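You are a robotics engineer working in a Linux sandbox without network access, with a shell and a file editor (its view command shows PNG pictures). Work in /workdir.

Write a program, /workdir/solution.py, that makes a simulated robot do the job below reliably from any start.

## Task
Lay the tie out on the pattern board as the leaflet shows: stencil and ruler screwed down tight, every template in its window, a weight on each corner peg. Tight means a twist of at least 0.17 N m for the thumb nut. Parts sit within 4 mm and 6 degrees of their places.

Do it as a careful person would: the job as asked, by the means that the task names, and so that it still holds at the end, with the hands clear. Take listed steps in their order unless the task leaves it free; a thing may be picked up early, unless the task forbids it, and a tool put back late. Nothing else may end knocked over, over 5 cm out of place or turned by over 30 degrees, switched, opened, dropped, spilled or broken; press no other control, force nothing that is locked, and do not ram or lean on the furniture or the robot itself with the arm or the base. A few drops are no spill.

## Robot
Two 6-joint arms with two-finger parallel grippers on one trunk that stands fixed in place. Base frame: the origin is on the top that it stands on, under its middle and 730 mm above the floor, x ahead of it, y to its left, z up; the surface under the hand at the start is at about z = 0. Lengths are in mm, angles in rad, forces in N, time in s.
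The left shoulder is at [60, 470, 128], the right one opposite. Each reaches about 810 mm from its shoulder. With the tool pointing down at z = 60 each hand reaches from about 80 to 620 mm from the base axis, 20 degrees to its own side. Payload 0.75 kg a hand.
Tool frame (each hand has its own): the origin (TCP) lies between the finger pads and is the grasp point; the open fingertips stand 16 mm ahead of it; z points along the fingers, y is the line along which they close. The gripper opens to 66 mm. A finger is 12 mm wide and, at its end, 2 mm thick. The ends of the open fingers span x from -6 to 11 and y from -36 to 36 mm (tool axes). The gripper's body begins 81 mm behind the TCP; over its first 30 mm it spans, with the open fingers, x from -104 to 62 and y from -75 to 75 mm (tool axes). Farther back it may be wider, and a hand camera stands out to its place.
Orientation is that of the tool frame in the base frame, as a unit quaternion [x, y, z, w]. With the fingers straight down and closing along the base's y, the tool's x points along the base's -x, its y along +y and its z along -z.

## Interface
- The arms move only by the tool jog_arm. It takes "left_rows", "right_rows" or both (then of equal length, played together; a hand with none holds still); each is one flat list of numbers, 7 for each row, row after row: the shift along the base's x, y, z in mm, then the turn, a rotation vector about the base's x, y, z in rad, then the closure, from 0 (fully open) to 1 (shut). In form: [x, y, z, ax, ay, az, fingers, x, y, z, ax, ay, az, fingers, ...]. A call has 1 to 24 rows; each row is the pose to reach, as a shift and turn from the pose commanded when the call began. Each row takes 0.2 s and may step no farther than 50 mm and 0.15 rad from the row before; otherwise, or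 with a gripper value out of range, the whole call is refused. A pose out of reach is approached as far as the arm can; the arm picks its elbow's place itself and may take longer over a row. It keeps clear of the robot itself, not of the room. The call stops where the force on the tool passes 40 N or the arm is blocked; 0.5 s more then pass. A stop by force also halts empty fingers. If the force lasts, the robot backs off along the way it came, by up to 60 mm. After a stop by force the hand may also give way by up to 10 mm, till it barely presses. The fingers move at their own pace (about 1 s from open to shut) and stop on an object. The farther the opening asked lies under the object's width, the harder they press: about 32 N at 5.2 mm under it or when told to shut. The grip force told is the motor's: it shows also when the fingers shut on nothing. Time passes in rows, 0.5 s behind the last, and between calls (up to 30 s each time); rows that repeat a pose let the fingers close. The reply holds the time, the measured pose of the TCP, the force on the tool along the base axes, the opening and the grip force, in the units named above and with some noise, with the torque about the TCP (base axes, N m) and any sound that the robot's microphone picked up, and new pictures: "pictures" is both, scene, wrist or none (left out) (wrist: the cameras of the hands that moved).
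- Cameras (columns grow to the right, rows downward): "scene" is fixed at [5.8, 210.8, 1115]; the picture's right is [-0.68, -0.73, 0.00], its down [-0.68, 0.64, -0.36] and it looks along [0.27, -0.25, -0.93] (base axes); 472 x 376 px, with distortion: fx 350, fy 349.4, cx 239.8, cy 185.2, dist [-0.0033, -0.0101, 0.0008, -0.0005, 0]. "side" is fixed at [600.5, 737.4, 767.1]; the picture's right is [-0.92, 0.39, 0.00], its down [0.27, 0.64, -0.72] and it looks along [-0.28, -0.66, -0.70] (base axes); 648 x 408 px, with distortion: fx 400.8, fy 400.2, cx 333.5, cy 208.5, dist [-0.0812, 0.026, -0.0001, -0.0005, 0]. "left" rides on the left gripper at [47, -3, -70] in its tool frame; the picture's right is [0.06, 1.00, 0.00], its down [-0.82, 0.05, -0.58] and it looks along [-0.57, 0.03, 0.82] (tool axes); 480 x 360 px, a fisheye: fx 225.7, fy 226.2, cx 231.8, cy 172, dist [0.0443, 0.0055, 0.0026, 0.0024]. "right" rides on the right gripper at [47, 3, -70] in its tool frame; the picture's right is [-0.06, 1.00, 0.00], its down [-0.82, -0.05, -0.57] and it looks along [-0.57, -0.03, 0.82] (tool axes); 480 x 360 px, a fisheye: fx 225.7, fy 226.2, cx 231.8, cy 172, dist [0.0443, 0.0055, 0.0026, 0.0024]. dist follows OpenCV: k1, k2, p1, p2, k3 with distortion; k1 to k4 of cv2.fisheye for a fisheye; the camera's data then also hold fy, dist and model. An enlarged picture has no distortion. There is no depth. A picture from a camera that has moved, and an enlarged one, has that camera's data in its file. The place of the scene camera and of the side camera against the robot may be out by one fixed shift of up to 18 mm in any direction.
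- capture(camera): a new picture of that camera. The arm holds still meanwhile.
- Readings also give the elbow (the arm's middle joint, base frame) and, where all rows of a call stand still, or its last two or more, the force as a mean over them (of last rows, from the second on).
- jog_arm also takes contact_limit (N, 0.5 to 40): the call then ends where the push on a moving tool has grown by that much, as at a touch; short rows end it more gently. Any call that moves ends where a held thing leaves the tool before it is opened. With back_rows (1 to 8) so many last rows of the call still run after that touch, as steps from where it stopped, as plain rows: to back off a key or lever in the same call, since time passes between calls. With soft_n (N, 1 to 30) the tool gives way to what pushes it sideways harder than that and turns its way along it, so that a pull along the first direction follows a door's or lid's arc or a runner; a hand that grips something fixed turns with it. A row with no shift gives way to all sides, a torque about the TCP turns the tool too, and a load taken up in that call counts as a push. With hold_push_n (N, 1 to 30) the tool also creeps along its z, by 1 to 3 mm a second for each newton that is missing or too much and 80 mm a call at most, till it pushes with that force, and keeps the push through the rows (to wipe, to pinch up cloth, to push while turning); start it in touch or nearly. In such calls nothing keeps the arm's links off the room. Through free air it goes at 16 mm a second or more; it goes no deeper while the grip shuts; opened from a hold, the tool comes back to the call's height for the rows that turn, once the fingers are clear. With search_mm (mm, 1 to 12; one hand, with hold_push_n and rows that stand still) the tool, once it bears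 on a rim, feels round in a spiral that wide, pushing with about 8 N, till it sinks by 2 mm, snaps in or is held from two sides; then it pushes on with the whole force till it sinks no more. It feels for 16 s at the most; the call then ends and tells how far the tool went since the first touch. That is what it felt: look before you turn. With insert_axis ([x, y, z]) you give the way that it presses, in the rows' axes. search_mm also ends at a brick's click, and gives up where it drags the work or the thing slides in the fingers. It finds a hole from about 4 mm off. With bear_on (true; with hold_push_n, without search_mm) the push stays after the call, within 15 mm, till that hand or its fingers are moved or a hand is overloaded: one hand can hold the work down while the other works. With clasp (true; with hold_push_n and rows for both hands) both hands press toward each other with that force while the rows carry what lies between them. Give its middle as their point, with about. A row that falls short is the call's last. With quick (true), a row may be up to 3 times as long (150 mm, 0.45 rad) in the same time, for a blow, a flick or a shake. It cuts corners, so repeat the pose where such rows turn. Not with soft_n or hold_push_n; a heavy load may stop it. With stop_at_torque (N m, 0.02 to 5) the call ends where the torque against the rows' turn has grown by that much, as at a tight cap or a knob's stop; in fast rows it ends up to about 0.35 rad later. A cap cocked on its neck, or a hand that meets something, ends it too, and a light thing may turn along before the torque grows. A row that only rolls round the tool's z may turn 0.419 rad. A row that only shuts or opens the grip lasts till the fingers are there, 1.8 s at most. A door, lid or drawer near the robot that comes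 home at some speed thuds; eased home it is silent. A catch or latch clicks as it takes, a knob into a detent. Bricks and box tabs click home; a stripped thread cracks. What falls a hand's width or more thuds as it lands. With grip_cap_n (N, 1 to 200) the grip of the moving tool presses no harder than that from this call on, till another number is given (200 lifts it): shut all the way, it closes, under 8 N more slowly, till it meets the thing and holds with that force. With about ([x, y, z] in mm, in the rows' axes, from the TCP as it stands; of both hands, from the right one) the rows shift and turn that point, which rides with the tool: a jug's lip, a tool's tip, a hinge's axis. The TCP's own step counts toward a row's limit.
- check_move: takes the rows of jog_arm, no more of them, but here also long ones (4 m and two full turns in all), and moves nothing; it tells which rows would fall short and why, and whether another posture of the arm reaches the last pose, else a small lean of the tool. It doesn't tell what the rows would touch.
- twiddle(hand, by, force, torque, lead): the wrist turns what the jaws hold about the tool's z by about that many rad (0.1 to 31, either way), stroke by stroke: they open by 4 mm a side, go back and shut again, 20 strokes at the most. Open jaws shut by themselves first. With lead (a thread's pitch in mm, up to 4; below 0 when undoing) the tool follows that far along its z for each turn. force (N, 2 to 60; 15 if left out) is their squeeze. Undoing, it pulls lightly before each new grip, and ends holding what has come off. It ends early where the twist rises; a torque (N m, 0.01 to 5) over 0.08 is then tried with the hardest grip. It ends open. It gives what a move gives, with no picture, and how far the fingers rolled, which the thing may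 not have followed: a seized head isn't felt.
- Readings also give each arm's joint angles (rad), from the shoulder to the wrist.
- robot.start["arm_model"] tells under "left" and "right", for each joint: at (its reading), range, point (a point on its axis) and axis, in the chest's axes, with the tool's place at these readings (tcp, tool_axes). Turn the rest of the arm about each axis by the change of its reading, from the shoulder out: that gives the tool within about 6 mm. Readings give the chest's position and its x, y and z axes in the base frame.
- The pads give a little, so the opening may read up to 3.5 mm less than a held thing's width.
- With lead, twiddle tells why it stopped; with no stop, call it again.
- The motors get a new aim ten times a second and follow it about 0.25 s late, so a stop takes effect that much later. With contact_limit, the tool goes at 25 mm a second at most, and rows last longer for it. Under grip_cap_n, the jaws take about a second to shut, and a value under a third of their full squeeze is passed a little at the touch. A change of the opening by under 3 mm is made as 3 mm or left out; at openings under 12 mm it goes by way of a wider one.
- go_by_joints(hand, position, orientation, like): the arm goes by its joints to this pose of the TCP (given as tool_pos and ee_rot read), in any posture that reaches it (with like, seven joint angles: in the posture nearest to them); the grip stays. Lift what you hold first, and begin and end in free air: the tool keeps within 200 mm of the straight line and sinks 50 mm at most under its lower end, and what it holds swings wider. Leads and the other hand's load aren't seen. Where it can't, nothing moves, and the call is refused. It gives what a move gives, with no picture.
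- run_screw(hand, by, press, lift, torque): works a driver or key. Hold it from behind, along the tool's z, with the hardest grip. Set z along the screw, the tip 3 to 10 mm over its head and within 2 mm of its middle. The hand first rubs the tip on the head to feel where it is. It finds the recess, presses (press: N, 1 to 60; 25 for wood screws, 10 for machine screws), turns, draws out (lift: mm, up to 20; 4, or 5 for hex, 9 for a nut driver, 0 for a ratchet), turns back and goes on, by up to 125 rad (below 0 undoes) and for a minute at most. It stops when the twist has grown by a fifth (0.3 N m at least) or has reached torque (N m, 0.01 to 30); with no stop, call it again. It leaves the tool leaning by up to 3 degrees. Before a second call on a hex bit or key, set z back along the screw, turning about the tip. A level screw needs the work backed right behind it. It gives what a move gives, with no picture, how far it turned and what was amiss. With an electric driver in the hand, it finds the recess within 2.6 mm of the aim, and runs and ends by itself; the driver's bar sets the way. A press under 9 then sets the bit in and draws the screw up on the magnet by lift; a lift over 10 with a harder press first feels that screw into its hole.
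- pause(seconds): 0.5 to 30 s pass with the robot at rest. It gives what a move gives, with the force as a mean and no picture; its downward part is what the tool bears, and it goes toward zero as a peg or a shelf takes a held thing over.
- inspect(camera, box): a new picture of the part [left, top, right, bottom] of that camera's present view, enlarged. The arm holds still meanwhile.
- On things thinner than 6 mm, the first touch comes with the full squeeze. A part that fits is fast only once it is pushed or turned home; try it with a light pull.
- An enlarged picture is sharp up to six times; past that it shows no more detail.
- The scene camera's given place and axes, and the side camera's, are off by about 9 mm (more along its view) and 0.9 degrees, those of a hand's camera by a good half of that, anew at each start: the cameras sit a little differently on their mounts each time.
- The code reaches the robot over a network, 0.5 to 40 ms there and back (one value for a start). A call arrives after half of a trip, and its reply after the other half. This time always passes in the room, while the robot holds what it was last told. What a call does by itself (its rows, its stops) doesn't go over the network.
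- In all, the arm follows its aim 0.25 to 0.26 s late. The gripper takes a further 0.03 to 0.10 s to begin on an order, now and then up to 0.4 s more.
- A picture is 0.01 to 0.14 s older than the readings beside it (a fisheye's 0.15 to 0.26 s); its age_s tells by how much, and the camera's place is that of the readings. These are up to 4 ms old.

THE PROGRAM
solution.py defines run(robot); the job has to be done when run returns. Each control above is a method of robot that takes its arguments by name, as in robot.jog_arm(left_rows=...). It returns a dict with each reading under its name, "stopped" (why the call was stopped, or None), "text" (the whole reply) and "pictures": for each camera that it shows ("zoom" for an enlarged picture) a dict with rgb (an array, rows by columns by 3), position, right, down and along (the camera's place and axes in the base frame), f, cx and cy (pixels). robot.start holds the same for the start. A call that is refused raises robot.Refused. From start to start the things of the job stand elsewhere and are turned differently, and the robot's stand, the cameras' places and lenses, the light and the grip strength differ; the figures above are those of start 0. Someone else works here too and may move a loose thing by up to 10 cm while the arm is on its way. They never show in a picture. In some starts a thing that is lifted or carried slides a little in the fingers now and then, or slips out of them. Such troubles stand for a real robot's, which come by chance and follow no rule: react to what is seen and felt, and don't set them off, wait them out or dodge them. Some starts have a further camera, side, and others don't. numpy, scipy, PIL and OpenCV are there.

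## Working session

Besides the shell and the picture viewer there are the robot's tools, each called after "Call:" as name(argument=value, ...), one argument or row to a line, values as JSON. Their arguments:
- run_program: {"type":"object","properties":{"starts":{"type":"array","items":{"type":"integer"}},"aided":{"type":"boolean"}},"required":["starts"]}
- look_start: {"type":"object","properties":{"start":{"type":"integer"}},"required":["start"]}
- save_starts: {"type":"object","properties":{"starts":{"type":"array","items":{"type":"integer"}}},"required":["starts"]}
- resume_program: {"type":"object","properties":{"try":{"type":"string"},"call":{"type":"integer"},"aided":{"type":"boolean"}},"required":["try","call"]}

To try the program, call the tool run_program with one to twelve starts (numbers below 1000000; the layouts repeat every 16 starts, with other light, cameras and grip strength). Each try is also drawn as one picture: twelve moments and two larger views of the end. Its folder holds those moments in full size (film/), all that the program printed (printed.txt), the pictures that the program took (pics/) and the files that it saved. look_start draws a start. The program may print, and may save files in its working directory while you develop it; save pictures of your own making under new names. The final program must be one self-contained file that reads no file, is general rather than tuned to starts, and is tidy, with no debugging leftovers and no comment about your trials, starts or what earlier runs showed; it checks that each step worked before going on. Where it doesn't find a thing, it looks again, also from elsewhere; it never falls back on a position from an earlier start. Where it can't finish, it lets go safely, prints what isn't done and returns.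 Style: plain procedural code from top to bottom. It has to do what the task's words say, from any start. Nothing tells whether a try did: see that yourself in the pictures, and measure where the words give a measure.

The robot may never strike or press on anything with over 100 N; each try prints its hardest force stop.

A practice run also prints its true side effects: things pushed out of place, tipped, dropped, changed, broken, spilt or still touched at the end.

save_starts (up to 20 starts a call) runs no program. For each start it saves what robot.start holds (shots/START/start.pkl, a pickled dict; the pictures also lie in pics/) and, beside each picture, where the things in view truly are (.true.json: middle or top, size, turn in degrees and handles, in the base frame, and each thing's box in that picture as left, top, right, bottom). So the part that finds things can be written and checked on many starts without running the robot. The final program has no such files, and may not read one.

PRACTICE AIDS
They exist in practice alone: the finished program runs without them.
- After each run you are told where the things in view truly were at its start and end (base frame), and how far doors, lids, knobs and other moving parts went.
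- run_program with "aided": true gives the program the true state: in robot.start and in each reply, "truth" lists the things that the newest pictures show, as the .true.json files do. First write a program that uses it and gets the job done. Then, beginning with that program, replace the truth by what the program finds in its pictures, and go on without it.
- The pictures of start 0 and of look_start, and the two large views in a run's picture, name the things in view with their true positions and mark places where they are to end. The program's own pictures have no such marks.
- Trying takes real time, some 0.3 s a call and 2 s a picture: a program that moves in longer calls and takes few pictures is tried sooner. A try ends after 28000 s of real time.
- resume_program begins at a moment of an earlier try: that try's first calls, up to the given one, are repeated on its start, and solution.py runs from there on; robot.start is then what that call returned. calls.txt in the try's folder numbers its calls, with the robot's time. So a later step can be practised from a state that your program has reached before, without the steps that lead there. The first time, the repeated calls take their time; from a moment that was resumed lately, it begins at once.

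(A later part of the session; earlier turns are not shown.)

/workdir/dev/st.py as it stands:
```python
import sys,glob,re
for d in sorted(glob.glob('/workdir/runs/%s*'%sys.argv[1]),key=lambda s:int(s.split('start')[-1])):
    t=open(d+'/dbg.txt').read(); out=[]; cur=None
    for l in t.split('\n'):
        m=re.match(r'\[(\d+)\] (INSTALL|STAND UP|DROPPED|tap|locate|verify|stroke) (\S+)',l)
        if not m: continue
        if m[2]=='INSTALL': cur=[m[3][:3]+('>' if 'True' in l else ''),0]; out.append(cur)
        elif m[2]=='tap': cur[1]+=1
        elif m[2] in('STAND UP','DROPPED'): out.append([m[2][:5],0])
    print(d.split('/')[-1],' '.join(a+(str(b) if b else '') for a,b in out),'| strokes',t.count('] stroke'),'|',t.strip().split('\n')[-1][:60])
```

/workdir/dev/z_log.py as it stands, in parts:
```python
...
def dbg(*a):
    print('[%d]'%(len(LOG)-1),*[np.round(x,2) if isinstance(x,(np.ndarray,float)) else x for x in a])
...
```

Call:
run_program(
  starts=[15,16,18,19,20,21,22,23,24,25,26,27],
)

```text
start 15: the program ran to its end; ended at 1409 s after 1013 calls; force stops 0; side effects: none; picture: runs/028_start15/film.png
truly, at the start (base frame, mm): pattern board middle [400.0, 16.0, 28.0], turned -91.0 degrees; tie stencil middle [405.0, 367.0, 21.0], turned -7.0 degrees; guide ruler middle [235.0, 18.0, 20.0], turned -91.0 degrees; knot template middle [400.0, -371.0, 21.0], turned -15.0 degrees; upper blade template middle [472.0, -237.0, 21.0], turned -106.0 degrees; middle blade template middle [311.0, -339.0, 21.0], turned -114.0 degrees; lower blade template middle [331.0, -241.0, 21.0], turned 27.0 degrees; tip template middle [475.0, -383.0, 21.0], turned -66.0 degrees; collar template middle [477.0, -310.0, 21.0], turned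 -111.0 degrees; collar template middle [414.0, -230.0, 21.0], turned 86.0 degrees; pattern weight middle [235.0, 203.0, 20.0], turned -91.0 degrees; pattern weight middle [232.0, -167.0, 20.0], turned -91.0 degrees; pattern weight middle [231.0, -257.0, 20.0], turned -91.0 degrees; pattern weight middle [230.0, -347.0, 20.0], turned -91.0 degrees; thumb nut middle [154.0, 220.0, 8.0], turned -74.0 degrees; thumb nut middle [202.0, 355.0, 17.0], turned 157.0 degrees
truly, at the end (base frame, mm): pattern board middle [399.0, 15.0, 28.0], turned -90.0 degrees; tie stencil middle [400.0, 15.0, 37.0], turned -90.0 degrees; guide ruler middle [335.0, 16.0, 31.0], turned -91.0 degrees; knot template middle [423.0, 96.0, 37.0], turned -90.0 degrees; upper blade template middle [423.0, 54.0, 37.0], turned -90.0 degrees; middle blade template middle [423.0, 15.0, 37.0], turned -91.0 degrees; lower blade template middle [423.0, -23.0, 37.0], turned -90.0 degrees; tip template middle [420.0, -59.0, 37.0], turned -90.0 degrees; collar template middle [385.0, 96.0, 37.0], turned -91.0 degrees; collar template middle [460.0, 94.0, 37.0], turned -90.0 degrees; pattern weight middle [476.0, 172.0, 28.0], turned -117.0 degrees; pattern weight middle [472.0, -143.0, 28.0], turned -60.0 degrees; pattern weight middle [324.0, 174.0, 28.0], turned 140.0 degrees; pattern weight middle [322.0, -142.0, 28.0], turned -73.0 degrees; thumb nut middle [337.0, 111.0, 41.0], turned -68.0 degrees; thumb nut middle [335.0, -79.0, 41.0], turned -141.0 degrees
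The tie is laid out.

start 16: the program ran to its end; ended at 1272 s after 931 calls; force stops 0; side effects: none; picture: runs/028_start16/film.png
truly, at the start (base frame, mm): pattern board middle [395.0, -10.0, 28.0], turned -90.0 degrees; tie stencil middle [427.0, 365.0, 21.0], turned -124.0 degrees; guide ruler middle [230.0, -10.0, 20.0], turned -90.0 degrees; knot template middle [510.0, -437.0, 21.0], turned -137.0 degrees; upper blade template middle [452.0, -275.0, 21.0], turned -176.0 degrees; middle blade template middle [303.0, -459.0, 19.0], turned 18.0 degrees; lower blade template middle [310.0, -260.0, 21.0], turned -100.0 degrees; tip template middle [409.0, -424.0, 21.0], turned -114.0 degrees; collar template middle [475.0, -335.0, 21.0], turned -110.0 degrees; collar template middle [391.0, -265.0, 21.0], turned -75.0 degrees; pattern weight middle [228.0, 175.0, 20.0], turned -90.0 degrees; pattern weight middle [228.0, -195.0, 20.0], turned -90.0 degrees; pattern weight middle [228.0, -285.0, 20.0], turned -90.0 degrees; pattern weight middle [228.0, -375.0, 20.0], turned -90.0 degrees; thumb nut middle [106.0, 351.0, 8.0], turned -86.0 degrees; thumb nut middle [212.0, 418.0, 17.0], turned -103.0 degrees
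truly, at the end (base frame, mm): pattern board middle [389.0, -13.0, 28.0], turned -91.0 degrees; tie stencil middle [389.0, -13.0, 37.0], turned -91.0 degrees; guide ruler middle [327.0, -11.0, 31.0], turned -91.0 degrees; knot template middle [413.0, 69.0, 37.0], turned -91.0 degrees; upper blade template middle [414.0, 25.0, 37.0], turned -92.0 degrees; middle blade template middle [413.0, -12.0, 37.0], turned -92.0 degrees; lower blade template middle [412.0, -51.0, 37.0], turned -91.0 degrees; tip template middle [409.0, -86.0, 37.0], turned -91.0 degrees; collar template middle [376.0, 68.0, 37.0], turned -92.0 degrees; collar template middle [450.0, 67.0, 37.0], turned -91.0 degrees; pattern weight middle [467.0, 142.0, 28.0], turned -124.0 degrees; pattern weight middle [460.0, -173.0, 28.0], turned -77.0 degrees; pattern weight middle [317.0, 146.0, 28.0], turned -178.0 degrees; pattern weight middle [311.0, -170.0, 28.0], turned -57.0 degrees; thumb nut middle [328.0, 83.0, 41.0], turned -24.0 degrees; thumb nut middle [324.0, -107.0, 41.0], turned -103.0 degrees
The tie is laid out.

start 18: the program ran to its end; ended at 1253 s after 891 calls; force stops 0; side effects: none; picture: runs/028_start18/film.png
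truly, at the start (base frame, mm): pattern board middle [395.0, -10.0, 28.0], turned -90.0 degrees; tie stencil middle [334.0, 358.0, 21.0], turned -82.0 degrees; guide ruler middle [230.0, -10.0, 20.0], turned -90.0 degrees; knot template middle [391.0, -337.0, 21.0], turned -70.0 degrees; upper blade template middle [483.0, -268.0, 21.0], turned -110.0 degrees; middle blade template middle [306.0, -381.0, 21.0], turned 81.0 degrees; lower blade template middle [310.0, -260.0, 21.0], turned -100.0 degrees; tip template middle [402.0, -426.0, 21.0], turned 146.0 degrees; collar template middle [474.0, -335.0, 21.0], turned -110.0 degrees; collar template middle [498.0, -424.0, 21.0], turned -149.0 degrees; pattern weight middle [228.0, 175.0, 20.0], turned -90.0 degrees; pattern weight middle [228.0, -195.0, 20.0], turned -90.0 degrees; pattern weight middle [228.0, -285.0, 20.0], turned -90.0 degrees; pattern weight middle [228.0, -375.0, 20.0], turned -90.0 degrees; thumb nut middle [177.0, 364.0, 11.0], turned -17.0 degrees; thumb nut middle [133.0, 351.0, 8.0], turned -48.0 degrees
truly, at the end (base frame, mm): pattern board middle [394.0, -11.0, 28.0], turned -90.0 degrees; tie stencil middle [394.0, -11.0, 37.0], turned -90.0 degrees; guide ruler middle [330.0, -11.0, 31.0], turned -90.0 degrees; knot template middle [416.0, 71.0, 37.0], turned -90.0 degrees; upper blade template middle [418.0, 28.0, 37.0], turned -91.0 degrees; middle blade template middle [418.0, -9.0, 37.0], turned -91.0 degrees; lower blade template middle [417.0, -49.0, 37.0], turned -90.0 degrees; tip template middle [415.0, -85.0, 37.0], turned -90.0 degrees; collar template middle [379.0, 69.0, 37.0], turned -90.0 degrees; collar template middle [454.0, 68.0, 37.0], turned -90.0 degrees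; pattern weight middle [470.0, 146.0, 28.0], turned -134.0 degrees; pattern weight middle [470.0, -170.0, 28.0], turned -64.0 degrees; pattern weight middle [319.0, 147.0, 28.0], turned 172.0 degrees; pattern weight middle [320.0, -170.0, 28.0], turned -69.0 degrees; thumb nut middle [331.0, 84.0, 41.0], turned -69.0 degrees; thumb nut middle [331.0, -106.0, 41.0], turned 46.0 degrees
The tie is laid out.

start 19: the program ran to its end; ended at 1355 s after 959 calls; force stops 0; side effects: none; picture: runs/028_start19/film.png
truly, at the start (base frame, mm): pattern board middle [394.0, -26.0, 28.0], turned -90.0 degrees; tie stencil middle [330.0, 355.0, 21.0], turned -19.0 degrees; guide ruler middle [229.0, -25.0, 20.0], turned -90.0 degrees; knot template middle [307.0, -359.0, 21.0], turned 2.0 degrees; upper blade template middle [469.0, -330.0, 21.0], turned -165.0 degrees; middle blade template middle [369.0, -450.0, 21.0], turned 17.0 degrees; lower blade template middle [307.0, -275.0, 21.0], turned -100.0 degrees; tip template middle [487.0, -428.0, 21.0], turned 170.0 degrees; collar template middle [387.0, -353.0, 21.0], turned -28.0 degrees; collar template middle [387.0, -281.0, 21.0], turned -75.0 degrees; pattern weight middle [228.0, 160.0, 20.0], turned -90.0 degrees; pattern weight middle [225.0, -210.0, 20.0], turned -90.0 degrees; pattern weight middle [225.0, -300.0, 20.0], turned -90.0 degrees; pattern weight middle [224.0, -390.0, 20.0], turned -90.0 degrees; thumb nut middle [80.0, 249.0, 8.0], turned 140.0 degrees; thumb nut middle [125.0, 155.0, 8.0], turned -111.0 degrees
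truly, at the end (base frame, mm): pattern board middle [392.0, -27.0, 28.0], turned -91.0 degrees; tie stencil middle [393.0, -27.0, 37.0], turned -91.0 degrees; guide ruler middle [329.0, -26.0, 31.0], turned -90.0 degrees; knot template middle [415.0, 53.0, 37.0], turned -91.0 degrees; upper blade template middle [417.0, 12.0, 37.0], turned -91.0 degrees; middle blade template middle [417.0, -26.0, 37.0], turned -90.0 degrees; lower blade template middle [415.0, -65.0, 37.0], turned -90.0 degrees; tip template middle [413.0, -100.0, 37.0], turned -91.0 degrees; collar template middle [379.0, 54.0, 37.0], turned -91.0 degrees; collar template middle [452.0, 53.0, 37.0], turned -91.0 degrees; pattern weight middle [469.0, 130.0, 28.0], turned -113.0 degrees; pattern weight middle [465.0, -186.0, 28.0], turned -54.0 degrees; pattern weight middle [319.0, 132.0, 28.0], turned -158.0 degrees; pattern weight middle [316.0, -184.0, 28.0], turned -49.0 degrees; thumb nut middle [328.0, -121.0, 41.0], turned -92.0 degrees; thumb nut middle [330.0, 69.0, 41.0], turned -128.0 degrees
The tie is laid out.

start 20: the program ran to its end; ended at 1280 s after 876 calls; force stops 0; side effects: none; picture: runs/028_start20/film.png
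truly, at the start (base frame, mm): pattern board middle [395.0, -10.0, 28.0], turned -90.0 degrees; tie stencil middle [385.0, 374.0, 21.0], turned 90.0 degrees; guide ruler middle [230.0, -10.0, 20.0], turned -90.0 degrees; knot template middle [405.0, -357.0, 21.0], turned 32.0 degrees; upper blade template middle [504.0, -268.0, 21.0], turned -78.0 degrees; middle blade template middle [310.0, -408.0, 21.0], turned -80.0 degrees; lower blade template middle [310.0, -260.0, 21.0], turned -100.0 degrees; tip template middle [407.0, -444.0, 21.0], turned -105.0 degrees; collar template middle [524.0, -335.0, 19.0], turned 21.0 degrees; collar template middle [391.0, -265.0, 21.0], turned -75.0 degrees; pattern weight middle [228.0, 175.0, 20.0], turned -90.0 degrees; pattern weight middle [228.0, -195.0, 20.0], turned -90.0 degrees; pattern weight middle [228.0, -285.0, 20.0], turned -90.0 degrees; pattern weight middle [228.0, -375.0, 20.0], turned -90.0 degrees; thumb nut middle [81.0, 293.0, 8.0], turned 171.0 degrees; thumb nut middle [261.0, 390.0, 17.0], turned 60.0 degrees
truly, at the end (base frame, mm): pattern board middle [394.0, -10.0, 28.0], turned -90.0 degrees; tie stencil middle [395.0, -11.0, 37.0], turned -90.0 degrees; guide ruler middle [331.0, -11.0, 31.0], turned -90.0 degrees; knot template middle [416.0, 72.0, 37.0], turned -90.0 degrees; upper blade template middle [418.0, 29.0, 37.0], turned -90.0 degrees; middle blade template middle [418.0, -9.0, 37.0], turned -90.0 degrees; lower blade template middle [418.0, -48.0, 37.0], turned -90.0 degrees; tip template middle [417.0, -84.0, 37.0], turned -90.0 degrees; collar template middle [379.0, 69.0, 37.0], turned -90.0 degrees; collar template middle [453.0, 71.0, 37.0], turned -90.0 degrees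; pattern weight middle [469.0, 147.0, 28.0], turned -110.0 degrees; pattern weight middle [470.0, -168.0, 28.0], turned -78.0 degrees; pattern weight middle [318.0, 148.0, 28.0], turned 163.0 degrees; pattern weight middle [320.0, -170.0, 28.0], turned -47.0 degrees; thumb nut middle [332.0, -106.0, 41.0], turned -79.0 degrees; thumb nut middle [331.0, 84.0, 41.0], turned 26.0 degrees
The tie is laid out.

start 21: the program ran to its end; ended at 1488 s after 1049 calls; force stops 0; side effects: none; picture: runs/028_start21/film.png
truly, at the start (base frame, mm): pattern board middle [390.0, -2.0, 28.0], turned -90.0 degrees; tie stencil middle [407.0, 400.0, 21.0], turned 19.0 degrees; guide ruler middle [225.0, -3.0, 20.0], turned -90.0 degrees; knot template middle [389.0, -328.0, 21.0], turned -70.0 degrees; upper blade template middle [303.0, -352.0, 21.0], turned -70.0 degrees; middle blade template middle [340.0, -441.0, 21.0], turned -171.0 degrees; lower blade template middle [307.0, -253.0, 21.0], turned -100.0 degrees; tip template middle [450.0, -411.0, 21.0], turned -148.0 degrees; collar template middle [473.0, -326.0, 21.0], turned -110.0 degrees; collar template middle [398.0, -264.0, 21.0], turned 163.0 degrees; pattern weight middle [222.0, 182.0, 20.0], turned -90.0 degrees; pattern weight middle [225.0, -188.0, 20.0], turned -90.0 degrees; pattern weight middle [226.0, -278.0, 20.0], turned -90.0 degrees; pattern weight middle [226.0, -368.0, 20.0], turned -90.0 degrees; thumb nut middle [209.0, 401.0, 17.0], turned -91.0 degrees; thumb nut middle [76.0, 255.0, 8.0], turned -12.0 degrees
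truly, at the end (base frame, mm): pattern board middle [400.0, 16.0, 28.0], turned -95.0 degrees; tie stencil middle [401.0, 17.0, 37.0], turned -95.0 degrees; guide ruler middle [338.0, 22.0, 31.0], turned -95.0 degrees; knot template middle [430.0, 95.0, 37.0], turned -95.0 degrees; upper blade template middle [428.0, 54.0, 37.0], turned -95.0 degrees; middle blade template middle [425.0, 16.0, 37.0], turned -95.0 degrees; lower blade template middle [421.0, -23.0, 37.0], turned -95.0 degrees; tip template middle [416.0, -58.0, 37.0], turned -95.0 degrees; collar template middle [393.0, 99.0, 37.0], turned -95.0 degrees; collar template middle [466.0, 93.0, 37.0], turned -95.0 degrees; pattern weight middle [489.0, 167.0, 28.0], turned -122.0 degrees; pattern weight middle [463.0, -147.0, 28.0], turned -61.0 degrees; pattern weight middle [338.0, 180.0, 28.0], turned -161.0 degrees; pattern weight middle [314.0, -135.0, 28.0], turned -88.0 degrees; thumb nut middle [330.0, -73.0, 41.0], turned -69.0 degrees; thumb nut middle [345.0, 116.0, 41.0], turned -18.0 degrees
The tie is laid out.

start 22: the program ran to its end; ended at 1404 s after 1017 calls; force stops 0; side effects: none; picture: runs/028_start22/film.png
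truly, at the start (base frame, mm): pattern board middle [395.0, -10.0, 28.0], turned -90.0 degrees; tie stencil middle [343.0, 310.0, 21.0], turned -177.0 degrees; guide ruler middle [230.0, -10.0, 20.0], turned -90.0 degrees; knot template middle [328.0, -376.0, 21.0], turned -136.0 degrees; upper blade template middle [466.0, -243.0, 21.0], turned 68.0 degrees; middle blade template middle [328.0, -462.0, 17.0], turned -69.0 degrees; lower blade template middle [310.0, -260.0, 21.0], turned -100.0 degrees; tip template middle [462.0, -420.0, 21.0], turned -43.0 degrees; collar template middle [474.0, -335.0, 21.0], turned -110.0 degrees; collar template middle [391.0, -265.0, 21.0], turned -75.0 degrees; pattern weight middle [228.0, 175.0, 20.0], turned -90.0 degrees; pattern weight middle [228.0, -195.0, 20.0], turned -90.0 degrees; pattern weight middle [228.0, -285.0, 20.0], turned -90.0 degrees; pattern weight middle [228.0, -375.0, 20.0], turned -90.0 degrees; thumb nut middle [58.0, 298.0, 8.0], turned 59.0 degrees; thumb nut middle [83.0, 167.0, 8.0], turned 137.0 degrees
truly, at the end (base frame, mm): pattern board middle [395.0, -11.0, 28.0], turned -90.0 degrees; tie stencil middle [396.0, -11.0, 37.0], turned -90.0 degrees; guide ruler middle [331.0, -12.0, 31.0], turned -90.0 degrees; knot template middle [418.0, 71.0, 37.0], turned -90.0 degrees; upper blade template middle [419.0, 29.0, 37.0], turned -91.0 degrees; middle blade template middle [419.0, -9.0, 37.0], turned -90.0 degrees; lower blade template middle [419.0, -49.0, 37.0], turned -90.0 degrees; tip template middle [417.0, -85.0, 37.0], turned -90.0 degrees; collar template middle [381.0, 69.0, 37.0], turned -90.0 degrees; collar template middle [455.0, 68.0, 37.0], turned -90.0 degrees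; pattern weight middle [470.0, 146.0, 28.0], turned -130.0 degrees; pattern weight middle [469.0, -169.0, 28.0], turned -80.0 degrees; pattern weight middle [320.0, 147.0, 28.0], turned 172.0 degrees; pattern weight middle [319.0, -169.0, 28.0], turned -60.0 degrees; thumb nut middle [332.0, -106.0, 41.0], turned -174.0 degrees; thumb nut middle [332.0, 84.0, 41.0], turned 86.0 degrees
The tie is laid out.

start 23: the program ran to its end; ended at 1478 s after 1100 calls; force stops 0; side effects: none; picture: runs/028_start23/film.png
truly, at the start (base frame, mm): pattern board middle [395.0, 40.0, 28.0], turned -90.0 degrees; tie stencil middle [385.0, 412.0, 21.0], turned 14.0 degrees; guide ruler middle [230.0, 40.0, 20.0], turned -90.0 degrees; knot template middle [391.0, -286.0, 21.0], turned -70.0 degrees; upper blade template middle [469.0, -212.0, 21.0], turned -105.0 degrees; middle blade template middle [327.0, -411.0, 18.0], turned 121.0 degrees; lower blade template middle [311.0, -233.0, 21.0], turned -153.0 degrees; tip template middle [442.0, -369.0, 21.0], turned -85.0 degrees; collar template middle [489.0, -276.0, 21.0], turned 95.0 degrees; collar template middle [391.0, -215.0, 21.0], turned -75.0 degrees; pattern weight middle [228.0, 225.0, 20.0], turned -90.0 degrees; pattern weight middle [228.0, -145.0, 20.0], turned -90.0 degrees; pattern weight middle [228.0, -235.0, 20.0], turned -90.0 degrees; pattern weight middle [228.0, -325.0, 20.0], turned -90.0 degrees; thumb nut middle [120.0, 219.0, 8.0], turned 52.0 degrees; thumb nut middle [170.0, 353.0, 12.0], turned 85.0 degrees
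truly, at the end (base frame, mm): pattern board middle [394.0, 40.0, 28.0], turned -90.0 degrees; tie stencil middle [395.0, 41.0, 37.0], turned -90.0 degrees; guide ruler middle [332.0, 40.0, 31.0], turned -90.0 degrees; knot template middle [416.0, 122.0, 37.0], turned -91.0 degrees; upper blade template middle [418.0, 81.0, 37.0], turned -90.0 degrees; middle blade template middle [418.0, 44.0, 37.0], turned -90.0 degrees; lower blade template middle [418.0, 4.0, 37.0], turned -90.0 degrees; tip template middle [416.0, -32.0, 37.0], turned -90.0 degrees; collar template middle [380.0, 122.0, 37.0], turned -90.0 degrees; collar template middle [454.0, 121.0, 37.0], turned -90.0 degrees; pattern weight middle [469.0, 197.0, 28.0], turned -128.0 degrees; pattern weight middle [468.0, -118.0, 28.0], turned -79.0 degrees; pattern weight middle [319.0, 199.0, 28.0], turned -151.0 degrees; pattern weight middle [319.0, -117.0, 28.0], turned -42.0 degrees; thumb nut middle [331.0, 135.0, 41.0], turned 65.0 degrees; thumb nut middle [331.0, -55.0, 41.0], turned -119.0 degrees
The tie is laid out.

start 24: the program ran to its end; ended at 1282 s after 915 calls; force stops 0; side effects: none; picture: runs/028_start24/film.png
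truly, at the start (base frame, mm): pattern board middle [403.0, -11.0, 28.0], turned -90.0 degrees; tie stencil middle [455.0, 364.0, 21.0], turned -27.0 degrees; guide ruler middle [238.0, -11.0, 20.0], turned -90.0 degrees; knot template middle [398.0, -338.0, 21.0], turned -70.0 degrees; upper blade template middle [476.0, -263.0, 21.0], turned -105.0 degrees; middle blade template middle [343.0, -418.0, 21.0], turned 110.0 degrees; lower blade template middle [317.0, -261.0, 21.0], turned -100.0 degrees; tip template middle [503.0, -464.0, 18.0], turned -113.0 degrees; collar template middle [482.0, -336.0, 21.0], turned -110.0 degrees; collar template middle [398.0, -250.0, 21.0], turned -52.0 degrees; pattern weight middle [236.0, 174.0, 20.0], turned -90.0 degrees; pattern weight middle [235.0, -196.0, 20.0], turned -90.0 degrees; pattern weight middle [235.0, -286.0, 20.0], turned -90.0 degrees; pattern weight middle [235.0, -376.0, 20.0], turned -90.0 degrees; thumb nut middle [228.0, 419.0, 17.0], turned -22.0 degrees; thumb nut middle [140.0, 124.0, 8.0], turned 47.0 degrees
truly, at the end (base frame, mm): pattern board middle [401.0, -12.0, 28.0], turned -91.0 degrees; tie stencil middle [401.0, -11.0, 37.0], turned -90.0 degrees; guide ruler middle [337.0, -12.0, 31.0], turned -90.0 degrees; knot template middle [424.0, 70.0, 37.0], turned -91.0 degrees; upper blade template middle [424.0, 27.0, 37.0], turned -91.0 degrees; middle blade template middle [425.0, -10.0, 37.0], turned -91.0 degrees; lower blade template middle [424.0, -49.0, 37.0], turned -90.0 degrees; tip template middle [422.0, -84.0, 37.0], turned -90.0 degrees; collar template middle [386.0, 69.0, 37.0], turned -90.0 degrees; collar template middle [461.0, 69.0, 37.0], turned -90.0 degrees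; pattern weight middle [478.0, 146.0, 28.0], turned -100.0 degrees; pattern weight middle [475.0, -170.0, 28.0], turned -61.0 degrees; pattern weight middle [328.0, 148.0, 28.0], turned 147.0 degrees; pattern weight middle [324.0, -169.0, 28.0], turned -42.0 degrees; thumb nut middle [337.0, -106.0, 41.0], turned 10.0 degrees; thumb nut middle [339.0, 84.0, 41.0], turned 26.0 degrees
The tie is laid out.

start 25: the program ran to its end; ended at 1228 s after 880 calls; force stops 0; side effects: none; picture: runs/028_start25/film.png
truly, at the start (base frame, mm): pattern board middle [398.0, 12.0, 28.0], turned -90.0 degrees; tie stencil middle [382.0, 404.0, 21.0], turned 54.0 degrees; guide ruler middle [233.0, 11.0, 20.0], turned -90.0 degrees; knot template middle [372.0, -317.0, 21.0], turned 5.0 degrees; upper blade template middle [474.0, -240.0, 21.0], turned -105.0 degrees; middle blade template middle [371.0, -417.0, 21.0], turned 144.0 degrees; lower blade template middle [315.0, -239.0, 21.0], turned -100.0 degrees; tip template middle [504.0, -406.0, 21.0], turned 27.0 degrees; collar template middle [480.0, -313.0, 21.0], turned -110.0 degrees; collar template middle [407.0, -231.0, 21.0], turned -25.0 degrees; pattern weight middle [230.0, 196.0, 20.0], turned -90.0 degrees; pattern weight middle [232.0, -174.0, 20.0], turned -90.0 degrees; pattern weight middle [233.0, -264.0, 20.0], turned -90.0 degrees; pattern weight middle [234.0, -354.0, 20.0], turned -90.0 degrees; thumb nut middle [147.0, 328.0, 8.0], turned 40.0 degrees; thumb nut middle [188.0, 413.0, 17.0], turned -58.0 degrees
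truly, at the end (base frame, mm): pattern board middle [396.0, 12.0, 28.0], turned -89.0 degrees; tie stencil middle [396.0, 13.0, 37.0], turned -89.0 degrees; guide ruler middle [333.0, 11.0, 31.0], turned -89.0 degrees; knot template middle [417.0, 94.0, 37.0], turned -89.0 degrees; upper blade template middle [419.0, 52.0, 37.0], turned -90.0 degrees; middle blade template middle [420.0, 13.0, 37.0], turned -90.0 degrees; lower blade template middle [420.0, -25.0, 37.0], turned -89.0 degrees; tip template middle [418.0, -60.0, 37.0], turned -89.0 degrees; collar template middle [381.0, 93.0, 37.0], turned -89.0 degrees; collar template middle [455.0, 93.0, 37.0], turned -89.0 degrees; pattern weight middle [470.0, 171.0, 28.0], turned -122.0 degrees; pattern weight middle [472.0, -145.0, 28.0], turned -51.0 degrees; pattern weight middle [318.0, 169.0, 28.0], turned 171.0 degrees; pattern weight middle [323.0, -147.0, 28.0], turned -57.0 degrees; thumb nut middle [332.0, 107.0, 41.0], turned 6.0 degrees; thumb nut middle [334.0, -83.0, 41.0], turned -15.0 degrees
The tie is laid out.

start 26: the program ran to its end; ended at 1253 s after 890 calls; force stops 0; side effects: none; picture: runs/028_start26/film.png
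truly, at the start (base frame, mm): pattern board middle [394.0, -14.0, 28.0], turned -91.0 degrees; tie stencil middle [397.0, 383.0, 21.0], turned -61.0 degrees; guide ruler middle [230.0, -11.0, 20.0], turned -91.0 degrees; knot template middle [490.0, -450.0, 21.0], turned 152.0 degrees; upper blade template middle [465.0, -267.0, 21.0], turned -106.0 degrees; middle blade template middle [319.0, -392.0, 21.0], turned -28.0 degrees; lower blade template middle [306.0, -263.0, 21.0], turned -101.0 degrees; tip template middle [412.0, -436.0, 21.0], turned 150.0 degrees; collar template middle [470.0, -340.0, 21.0], turned -111.0 degrees; collar template middle [401.0, -278.0, 21.0], turned 74.0 degrees; pattern weight middle [230.0, 174.0, 20.0], turned -91.0 degrees; pattern weight middle [225.0, -196.0, 20.0], turned -91.0 degrees; pattern weight middle [224.0, -286.0, 20.0], turned -91.0 degrees; pattern weight middle [223.0, -376.0, 20.0], turned -91.0 degrees; thumb nut middle [190.0, 240.0, 17.0], turned -63.0 degrees; thumb nut middle [122.0, 196.0, 8.0], turned -87.0 degrees
truly, at the end (base frame, mm): pattern board middle [394.0, -13.0, 28.0], turned -91.0 degrees; tie stencil middle [394.0, -14.0, 37.0], turned -91.0 degrees; guide ruler middle [332.0, -11.0, 31.0], turned -91.0 degrees; knot template middle [417.0, 68.0, 37.0], turned -91.0 degrees; upper blade template middle [418.0, 26.0, 37.0], turned -91.0 degrees; middle blade template middle [417.0, -12.0, 37.0], turned -91.0 degrees; lower blade template middle [417.0, -51.0, 37.0], turned -91.0 degrees; tip template middle [414.0, -86.0, 37.0], turned -91.0 degrees; collar template middle [380.0, 67.0, 37.0], turned -90.0 degrees; collar template middle [455.0, 65.0, 37.0], turned -91.0 degrees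; pattern weight middle [471.0, 144.0, 28.0], turned -128.0 degrees; pattern weight middle [466.0, -171.0, 28.0], turned -38.0 degrees; pattern weight middle [321.0, 146.0, 28.0], turned -180.0 degrees; pattern weight middle [318.0, -171.0, 28.0], turned -81.0 degrees; thumb nut middle [332.0, 83.0, 41.0], turned -74.0 degrees; thumb nut middle [330.0, -107.0, 41.0], turned -40.0 degrees
The tie is laid out.

start 27: the program ran to its end; ended at 1428 s after 1009 calls; force stops 0; side effects: none; picture: runs/028_start27/film.png
truly, at the start (base frame, mm): pattern board middle [398.0, -8.0, 28.0], turned -90.0 degrees; tie stencil middle [374.0, 386.0, 21.0], turned 96.0 degrees; guide ruler middle [233.0, -8.0, 20.0], turned -90.0 degrees; knot template middle [394.0, -334.0, 21.0], turned -70.0 degrees; upper blade template middle [474.0, -235.0, 21.0], turned -91.0 degrees; middle blade template middle [358.0, -433.0, 21.0], turned 69.0 degrees; lower blade template middle [314.0, -258.0, 21.0], turned -100.0 degrees; tip template middle [505.0, -323.0, 21.0], turned -170.0 degrees; collar template middle [305.0, -334.0, 21.0], turned -116.0 degrees; collar template middle [418.0, -237.0, 21.0], turned -14.0 degrees; pattern weight middle [231.0, 177.0, 20.0], turned -90.0 degrees; pattern weight middle [232.0, -193.0, 20.0], turned -90.0 degrees; pattern weight middle [232.0, -283.0, 20.0], turned -90.0 degrees; pattern weight middle [232.0, -373.0, 20.0], turned -90.0 degrees; thumb nut middle [136.0, 263.0, 8.0], turned -135.0 degrees; thumb nut middle [85.0, 151.0, 8.0], turned 125.0 degrees
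truly, at the end (base frame, mm): pattern board middle [391.0, -13.0, 28.0], turned -91.0 degrees; tie stencil middle [392.0, -13.0, 37.0], turned -91.0 degrees; guide ruler middle [329.0, -11.0, 31.0], turned -91.0 degrees; knot template middle [416.0, 68.0, 37.0], turned -91.0 degrees; upper blade template middle [416.0, 26.0, 37.0], turned -92.0 degrees; middle blade template middle [416.0, -11.0, 37.0], turned -91.0 degrees; lower blade template middle [414.0, -51.0, 37.0], turned -91.0 degrees; tip template middle [412.0, -87.0, 37.0], turned -91.0 degrees; collar template middle [379.0, 68.0, 37.0], turned -91.0 degrees; collar template middle [452.0, 66.0, 37.0], turned -91.0 degrees; pattern weight middle [469.0, 142.0, 28.0], turned -123.0 degrees; pattern weight middle [464.0, -173.0, 28.0], turned -53.0 degrees; pattern weight middle [319.0, 146.0, 28.0], turned -177.0 degrees; pattern weight middle [315.0, -170.0, 28.0], turned -60.0 degrees; thumb nut middle [327.0, -107.0, 41.0], turned -12.0 degrees; thumb nut middle [330.0, 83.0, 41.0], turned 152.0 degrees
The tie is laid out.
```

```bash
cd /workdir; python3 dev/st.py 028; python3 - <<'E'
import re,glob,numpy as np
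for s in (21,27,16):
    print('==',s); cur=''
    for l in open('/workdir/runs/028_start%d/dbg.txt'%s):
        if 'INSTALL' in l: cur=l.split()[2]
        m=re.match(r'\[(\d+)\] sighted (\S+) (\d+) \[([^\]]*)\] \[([^\]]*)\]',l)
        if m and np.linalg.norm(np.array(m[4].split(),float)[:2])>3: print(cur,l.strip())
        m=re.match(r'\[(\d+)\]   nut (\S+) \[([^\]]*)\]',l)
        if m and np.linalg.norm(np.array(m[3].split(),float)[:2])>2.2: print(cur,l.strip())
E
```

```text
028_start15 ste1 rul1 nut1 nut> nut2 blu> blu3 red> red2 ora1 pur2 yel1 tea> tea1 pin> DROPP pin> pin1 wei1 wei1 wei> wei1 wei1 | strokes 28 | The tie is laid out.
028_start16 ste1 rul1 nut2 nut> nut3 blu2 red> red3 ora3 pur2 yel2 tea> tea1 pin1 wei1 wei1 wei> wei1 wei1 | strokes 21 | The tie is laid out.
028_start18 ste1 rul2 STAND nut1 nut> nut1 blu1 red> red2 ora1 pur1 yel1 tea> tea1 pin1 wei1 wei1 wei> wei1 wei1 | strokes 23 | The tie is laid out.
028_start19 ste1 rul1 nut1 nut> nut1 blu5 red> red1 ora1 pur1 yel2 tea> tea1 pin1 wei1 wei1 wei> wei wei wei1 wei1 | strokes 20 | The tie is laid out.
028_start20 ste1 rul1 nut1 nut> nut2 blu1 red> red1 ora1 pur1 yel2 tea> tea1 pin> pin1 wei1 wei1 wei> wei1 wei1 | strokes 21 | The tie is laid out.
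028_start21 ste1 rul1 nut1 nut1 nut> nut1 blu> blu1 red> red3 ora ora ora1 pur1 yel2 tea> tea1 pin> pin1 wei1 wei1 wei> wei1 wei1 | strokes 30 | The tie is laid out.
028_start22 ste1 rul DROPP rul2 nut2 nut> nut1 blu> blu1 red> red8 ora2 pur2 yel2 tea> tea1 pin1 wei1 wei1 wei> wei1 wei1 | strokes 24 | The tie is laid out.
028_start23 ste1 rul1 nut1 STAND nut> nut1 blu> blu1 red> red2 ora2 pur1 yel1 tea> tea3 pin> pin2 wei1 wei1 wei> wei1 wei1 pur1 pur1 | strokes 23 | The tie is laid out.
028_start24 ste1 rul1 nut1 nut> nut1 blu1 red> red1 ora1 pur1 yel1 tea> tea1 pin2 wei1 wei1 wei> wei1 wei1 | strokes 27 | The tie is laid out.
028_start25 ste1 rul1 nut1 nut> nut1 blu1 red> red1 ora1 pur1 yel2 tea> tea1 pin> pin2 wei1 wei1 wei> wei1 wei1 | strokes 20 | The tie is laid out.
028_start26 ste1 rul1 nut1 nut> nut1 blu2 red> red1 ora2 pur1 yel2 tea> tea1 pin1 wei1 wei1 wei> wei1 wei1 | strokes 20 | The tie is laid out.
028_start27 ste1 rul1 nut DROPP STAND nut1 nut> nut1 blu1 red> red2 ora2 pur1 yel1 tea> tea2 pin3 wei1 wei1 wei> wei1 wei1 | strokes 24 | The tie is laid out.
== 21
nut [257]   nut 0.96 [ 3.13 12.26  0.26] []
nut [271]   nut 0.05 [ 2.02 -0.94  0.04] []
nut [271]   nut 0.05 [ 2.38 -1.19  0.21] []
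nut [273]   nut 0.1 [ 7.56 12.77  0.21] []
nut [296] sighted 0.37 232 [17.79 -4.98 -0.58] [ 0.49  0.18 -3.16]
nut [328]   nut 0.23 [-1.8   3.44 -0.59] []
nut [328]   nut 0.91 [-2.1   7.8   1.43] []
nut [342]   nut 0.99 [3.89 9.34 1.17] []
== 27
nut [307]   nut 0.95 [-1.36  1.78  4.65] []
nut [475]   nut 0.14 [-2.84 -0.85  0.26] []
nut [475]   nut 0.99 [-7.04 -2.54  0.6 ] []
== 16
nut [418]   nut 0.92 [-4.78 -1.92  1.31] []
```

```bash
cd /workdir; awk '/checkpoint p2 /,/checkpoint p4 /' runs/028_start21/dbg.txt | grep -v "press\|down " | cut -c1-170 | head -100; echo; echo == 23; grep -n "" runs/028_start23/dbg.txt | tail -62 | grep -v "press\|sighted" | cut -c1-170
```

```text
checkpoint p2 182
[182] INSTALL nut left 0.0 False 24.7 0.0
[188] locate nut 0.91 73 0.42 [ 76.03 256.45   0.83] [ 0.37 -0.02 -0.26] 0.27
[190] at grip [0.56 0.28 0.05 0.15]
[191] closed 23.5 [0.27 1.17 0.01 0.21]
[197] hold 0.78 60 0.44 [0.32 0.24 0.17] [ 0.23 -0.32 -0.02]
[197] sighted 0.81 499 [ 0.17  1.44 -0.97] [ 0.13  0.22 -0.12]
[198] tap 0 1 [ 0.36 -0.5  15.5 ] [ 0.23 -0.01  0.1 ]
[212]   nut 0.99 [-0.45 -0.93  6.97] []
[214]   shut 1 23.8 [ 0.22  0.26 -0.04] 0.17
[215] stroke False [ 0.01  0.26 -0.85] 0.18 -2.69 23.8 11.2 0.04  
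[218]   nut 0.99 [ 0.1  -0.09  5.82] []
[222]   shut 4 24.1 [ 0.22 -0.27  0.13] 0.57
[223] stroke False [ 0.42  0.13 -0.27] 0.55 -2.68 24.1 11.8 0.06  
[226]   nut 1.0 [-0.04  0.18  5.09] []
[227]   shut 1 24.1 [-0.14  0.96  0.25] 0.21
[228] stroke False [-0.63  0.66 -0.26] 0.32 -2.68 24.1 12.7 0.1  
[231]   nut 1.0 [-0.58  0.3   4.27] []
[232]   shut 1 24.1 [ 0.44 -0.14  0.13] 0.57
[233] stroke False [ 0.74 -0.24  0.03] 0.55 -2.69 23.8 13.6 0.07  
[236]   nut 1.0 [ 0.08 -0.14  3.46] []
[237]   shut 1 23.8 [ 0.16 -0.3   0.73] 0.57
[238] stroke False [ 0.67  0.2  -0.17] 0.49 -2.68 23.8 12.8 0.07  
[241]   nut 1.0 [0.05 0.01 2.78] []
[242]   shut 1 23.8 [0.21 0.09 0.34] 0.35
[243] stroke False [ 0.22  0.39 -0.16] 0.39 -2.69 23.8 12.9 0.03  
[246]   nut 1.0 [ 0.03 -0.09  1.88] []
[247]   shut 1 23.8 [-0.01  0.69  0.04] 0.25
[248] stroke False [-0.21  0.58 -0.36] 0.31 -2.69 23.8 13.2 0.13  
[251]   nut 1.0 [-0.12  0.22  0.82] []
[253]   shut 2 24.1 [ 0.21 -0.04  0.24] 0.44
  [254] STOPPED stopped in row 14 (left hand): the torque grew by the amount asked; the commanded pose is now the measured one
[254] stroke False [-14.03   1.57  -1.87] 2.26 0.76 7.8 0.9 -0.05 stopped in row 14 (left hand): the torque grew by  
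[257]   nut 0.02 [-0.19  0.07  0.82] []
[257]   nut 0.96 [ 3.13 12.26  0.26] []
[267]   shut 10 0.0 [15.07  9.11  1.57] 0.49
[268] stroke True [12.98  8.6   1.57] 0.53 2.25 0.0 20.0 0.1  
[271]   nut 0.05 [ 2.02 -0.94  0.04] []
[271]   nut 0.05 [ 2.38 -1.19  0.21] []
[273]   nut 0.0 [-0.    0.    0.26] []
[273]   nut 0.1 [ 7.56 12.77  0.21] []
[275]   nut 0.0 [ 0.   -0.    0.26] []
[275]   nut 0.0 [ 0.   -0.    0.26] []
[280] spot nut [345.39 135.45  38.8 ] 0.96 77 0.44 0.14 [344.75 138.65  34.75]
[280] INSTALL nut left 1.6 False 24.7 0.0
[284] locate nut 1.0 80 0.54 [344.67 139.    36.24] [-0.08  0.35  1.49] 0.58
[290] at grip [1.46 0.   0.27 0.59]
[291] closed 23.8 [0.56 0.21 0.02 0.84]
[296] hold 0.9 65 0.5 [-0.13  0.13  2.8 ] [-0.03  2.98  0.01]
[296] sighted 0.37 232 [17.79 -4.98 -0.58] [ 0.49  0.18 -3.16]
[305] tap 0 9 [-0.35 -1.02 14.7 ] [-0.67 -1.33 -0.83]
[319]   nut 1.0 [-0.44  0.9   1.38] []
[324]   shut 4 24.4 [ 0.36 -0.84  1.96] 0.21
  [325] STOPPED stopped in row 11 (left hand): the torque grew by the amount asked; the commanded pose is now the measured one
[325] stroke False [-13.61  -4.74   1.57] 1.75 1.21 9.5 6.6 -0.08 stopped in row 11 (left hand): the torque grew by  
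[328]   nut 0.23 [-1.8   3.44 -0.59] []
[328]   nut 0.91 [-2.1   7.8   1.43] []
[338]   shut 10 22.4 [ 5.81  2.8  -1.78] 0.75
[339] stroke True [ 2.74  2.8  -2.05] 0.37 2.27 22.1 26.7 0.1  
[342]   nut 0.12 [0.92 0.07 1.82] []
[342]   nut 0.99 [3.89 9.34 1.17] []
[347]   shut 5 23.5 [-0.29  0.26  0.37] 0.06
[348] stroke True [-0.67 -0.23  0.38] 0.17 1.53 23.5 26.8 0.32  
[351]   nut 0.99 [0.06 0.33 0.82] []
[356]   shut 5 23.5 [-0.02  0.24  0.18] 0.45
[357] stroke True [-0.62  0.13  0.38] 0.46 0.74 23.5 26.6 0.27  
[360]   nut 0.96 [0.2  0.68 0.75] []
[368]   shut 8 23.5 [-0.6  -0.26  0.26] 1.25
[369] stroke True [-0.79  0.14  0.27] 1.18 -0.06 23.8 27.4 0.26  
[372]   nut 0.95 [-0.3  -0.18  0.71] []
[377]   shut 5 23.5 [ 0.51 -1.47  0.63] 0.88
[378] stroke True [ 0.22 -1.06  0.75] 0.69 2.26 23.5 27.6 0.32  
[381]   nut 0.98 [ 0.15 -0.31  0.77] []
[385]   shut 4 23.5 [ 0.37 -0.04  1.17] 0.67
  [386] STOPPED stopped in row 4 (left hand): the torque grew by the amount asked; the commanded pose is now the measured one
[386] stroke True [-0.12 -0.34  1.46] 0.66 1.86 23.5 27.5 -0.04 stopped in row 4 (left hand): the torque grew by t 
[389]   nut 0.99 [-0.02  0.33  0.81] []
[394]   shut 5 23.5 [ 0.42 -0.28 -1.34] 0.09
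  [395] STOPPED stopped in row 5 (left hand): the torque grew by the amount asked; the commanded pose is now the measured one
[395] stroke True [ 0.31 -0.18 -1.24] 0.17 1.03 23.5 26.5 0.01 stopped in row 5 (left hand): the torque grew by t 
[400] sighted 0.89 524 [ 0.16  0.04 -0.01] [ 0.1   0.24 -1.43]
[400] verify nut True 0.5 0.9 72 0.5 [-0.25  0.35  0.56] [ 0.05 -0.14 -0.03] 
checkpoint p3 400
[400] INSTALL nut left 0.62 True 24.7 11.46
[405] locate nut 1.0 80 0.57 [207.62 402.63   9.98] [0.19 0.15 0.21] 0.13
[408] at grip [0.46 0.38 0.13 0.23]
[409] closed 23.5 [0.74 0.7  0.1  0.77]
[414] hold 0.86 66 0.47 [-0.24  0.14  0.44] [-0.46 -1.26 -0.05]
[420] INSTALL nut right 0.25 False 24.7 0.0
[429] locate nut 0.75 60 0.4 [138.83   1.69   1.84] [-0.74  0.51  1.18] 0.41
[432] at grip [0.69 0.42 0.14 0.29]
[433] closed 23.8 [0.61 0.2  0.14 0.6 ]
[439] hold 0.78 59 0.44 [ 0.2   0.4  -0.06] [-0.42  0.05  0.03]
[439] sighted 0.82 511 [-0.68 -0.07 -1.18] [-0.02  0.3  -0.09]
[440] tap 0 1 [ 0.35  0.36 14.68] [-0.13  0.12  0.02]
[454]   nut 0.88 [ 0.09 -1.    6.25] []
[457]   shut 2 23.8 [-0.43  0.44  1.49] 0.37
[458] stroke False [-0.02  0.83  0.97] 0.42 -2.69 23.8 12.6 0.1  
[461]   nut 0.95 [-0.11 -0.61  5.73] []
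[464]   shut 3 23.8 [-1.79  0.42  0.95] 0.9

== 23
443:[997] verify yellow True 0.35 0.94 104 0.35 [-0.06 -0.23  0.56] [ 0.3  -0.29 -0.04] 
445:[1002] verify blue True 0.29 1.0 102 0.29 [ 0.85 -0.14  1.11] [-0.56 -0.17 -0.08] 
447:[1004] verify red True 0.3 0.81 104 0.3 [ 1.09 -0.39 -0.78] [ 0.17  0.15 -0.39] 
448:[1008] spot purple [415.51   4.73  38.8 ] 0.79 138 0.36 0.14 [418.38  -0.92  25.1 ]
450:[1010] verify yellow True 0.33 0.84 123 0.33 [ 0.52 -0.47  0.69] [-0.48 -0.19  0.21] 
452:[1012] verify teal True 0.33 0.92 108 0.33 [ 1.04 -0.24  0.67] [-0.12 -0.65 -0.23] 
454:[1014] verify pink True 0.32 0.78 130 0.32 [-0.07  0.18  0.91] [ 0.16 -0.42  0.16] 
456:[1017] verify weight True 0.47 0.8 86 0.47 [ 0.31 -1.18  1.54] [-0.51 -0.24 -0.17] 
458:[1020] verify weight True 0.56 0.8 78 0.56 [-0.76 -0.07  0.93] [ 0.01 -0.18 -0.02] 
460:[1025] verify orange True 0.29 1.0 95 0.29 [-0.41 -0.26  0.8 ] [ 0.25 -0.63  0.31] 
462:[1028] verify weight True 0.64 0.91 80 0.64 [-1.21 -0.21  1.41] [-0.02 -0.08  0.17] 
464:[1031] verify weight True 0.53 0.82 64 0.53 [0.03 1.98 0.18] [0.21 0.11 0.  ] 
465:[1031] INSTALL purple right 0.95 False 14 11.46
466:[1034] locate purple 0.68 150 0.39 [417.19   0.53  25.37] [-1.19  1.46  0.26] 0.37
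467:[1039] at grip [1.14 0.65 0.02 0.49]
468:[1040] closed 13.0 [1.   0.75 0.18 0.49]
469:[1043] hold 0.89 139 0.37 [0.45 0.37 0.18] [-0.15 -0.68  0.1 ]
471:[1049] tap 0 6 [-0.34  0.86  9.4 ] [0.61 0.2  0.06]
476:[1054] shoved [-0.57 -0.68  0.76]
478:[1060] verify purple True 0.41 0.94 162 0.41 [-0.71 -1.01  1.24] [ 0.01 -0.24  0.1 ] 
480:[1062] verify orange True 0.39 1.0 106 0.39 [-0.14 -1.15  1.14] [-0.19 -0.07  0.12] 
482:[1064] verify yellow True 0.3 0.88 127 0.3 [-0.01  0.03  0.78] [ 0.53 -0.44  0.18] 
484:[1070] verify blue True 0.3 0.98 98 0.3 [ 0.77 -0.22  1.  ] [-0.28 -0.24 -0.02] 
486:[1072] verify red True 0.29 0.81 121 0.29 [ 0.96 -0.27 -0.47] [-0.39 -0.01 -0.65] 
488:[1074] verify yellow True 0.34 0.98 141 0.34 [0.66 0.16 0.79] [-0.91 -0.28  0.44] 
490:[1076] verify teal False 0.28 0.97 98 0.45 [ 0.88 -0.18  1.54] [-0.87 -1.68 -0.32] 
492:[1078] verify pink True 0.38 1.0 93 0.38 [-0.04  0.33  1.41] [ 0.16 -0.15  0.02] 
494:[1081] verify weight True 0.44 0.77 75 0.44 [ 0.53 -1.69  0.84] [-0.1   0.06 -0.02] 
496:[1084] verify weight True 0.53 0.78 79 0.53 [-0.89 -0.06  0.85] [ 0.05 -0.05 -0.13] 
498:[1089] verify orange True 0.28 1.0 88 0.28 [-0.57 -0.49  0.74] [ 0.2  -0.53  0.34] 
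500:[1092] verify weight True 0.63 0.88 73 0.63 [-1.37 -0.24  1.55] [ 0.02 -0.1  -0.09] 
502:[1095] verify weight True 0.54 0.83 62 0.54 [0.17 1.47 0.02] [-0.16 -0.11 -0.33] 
503:The tie is laid out.
```

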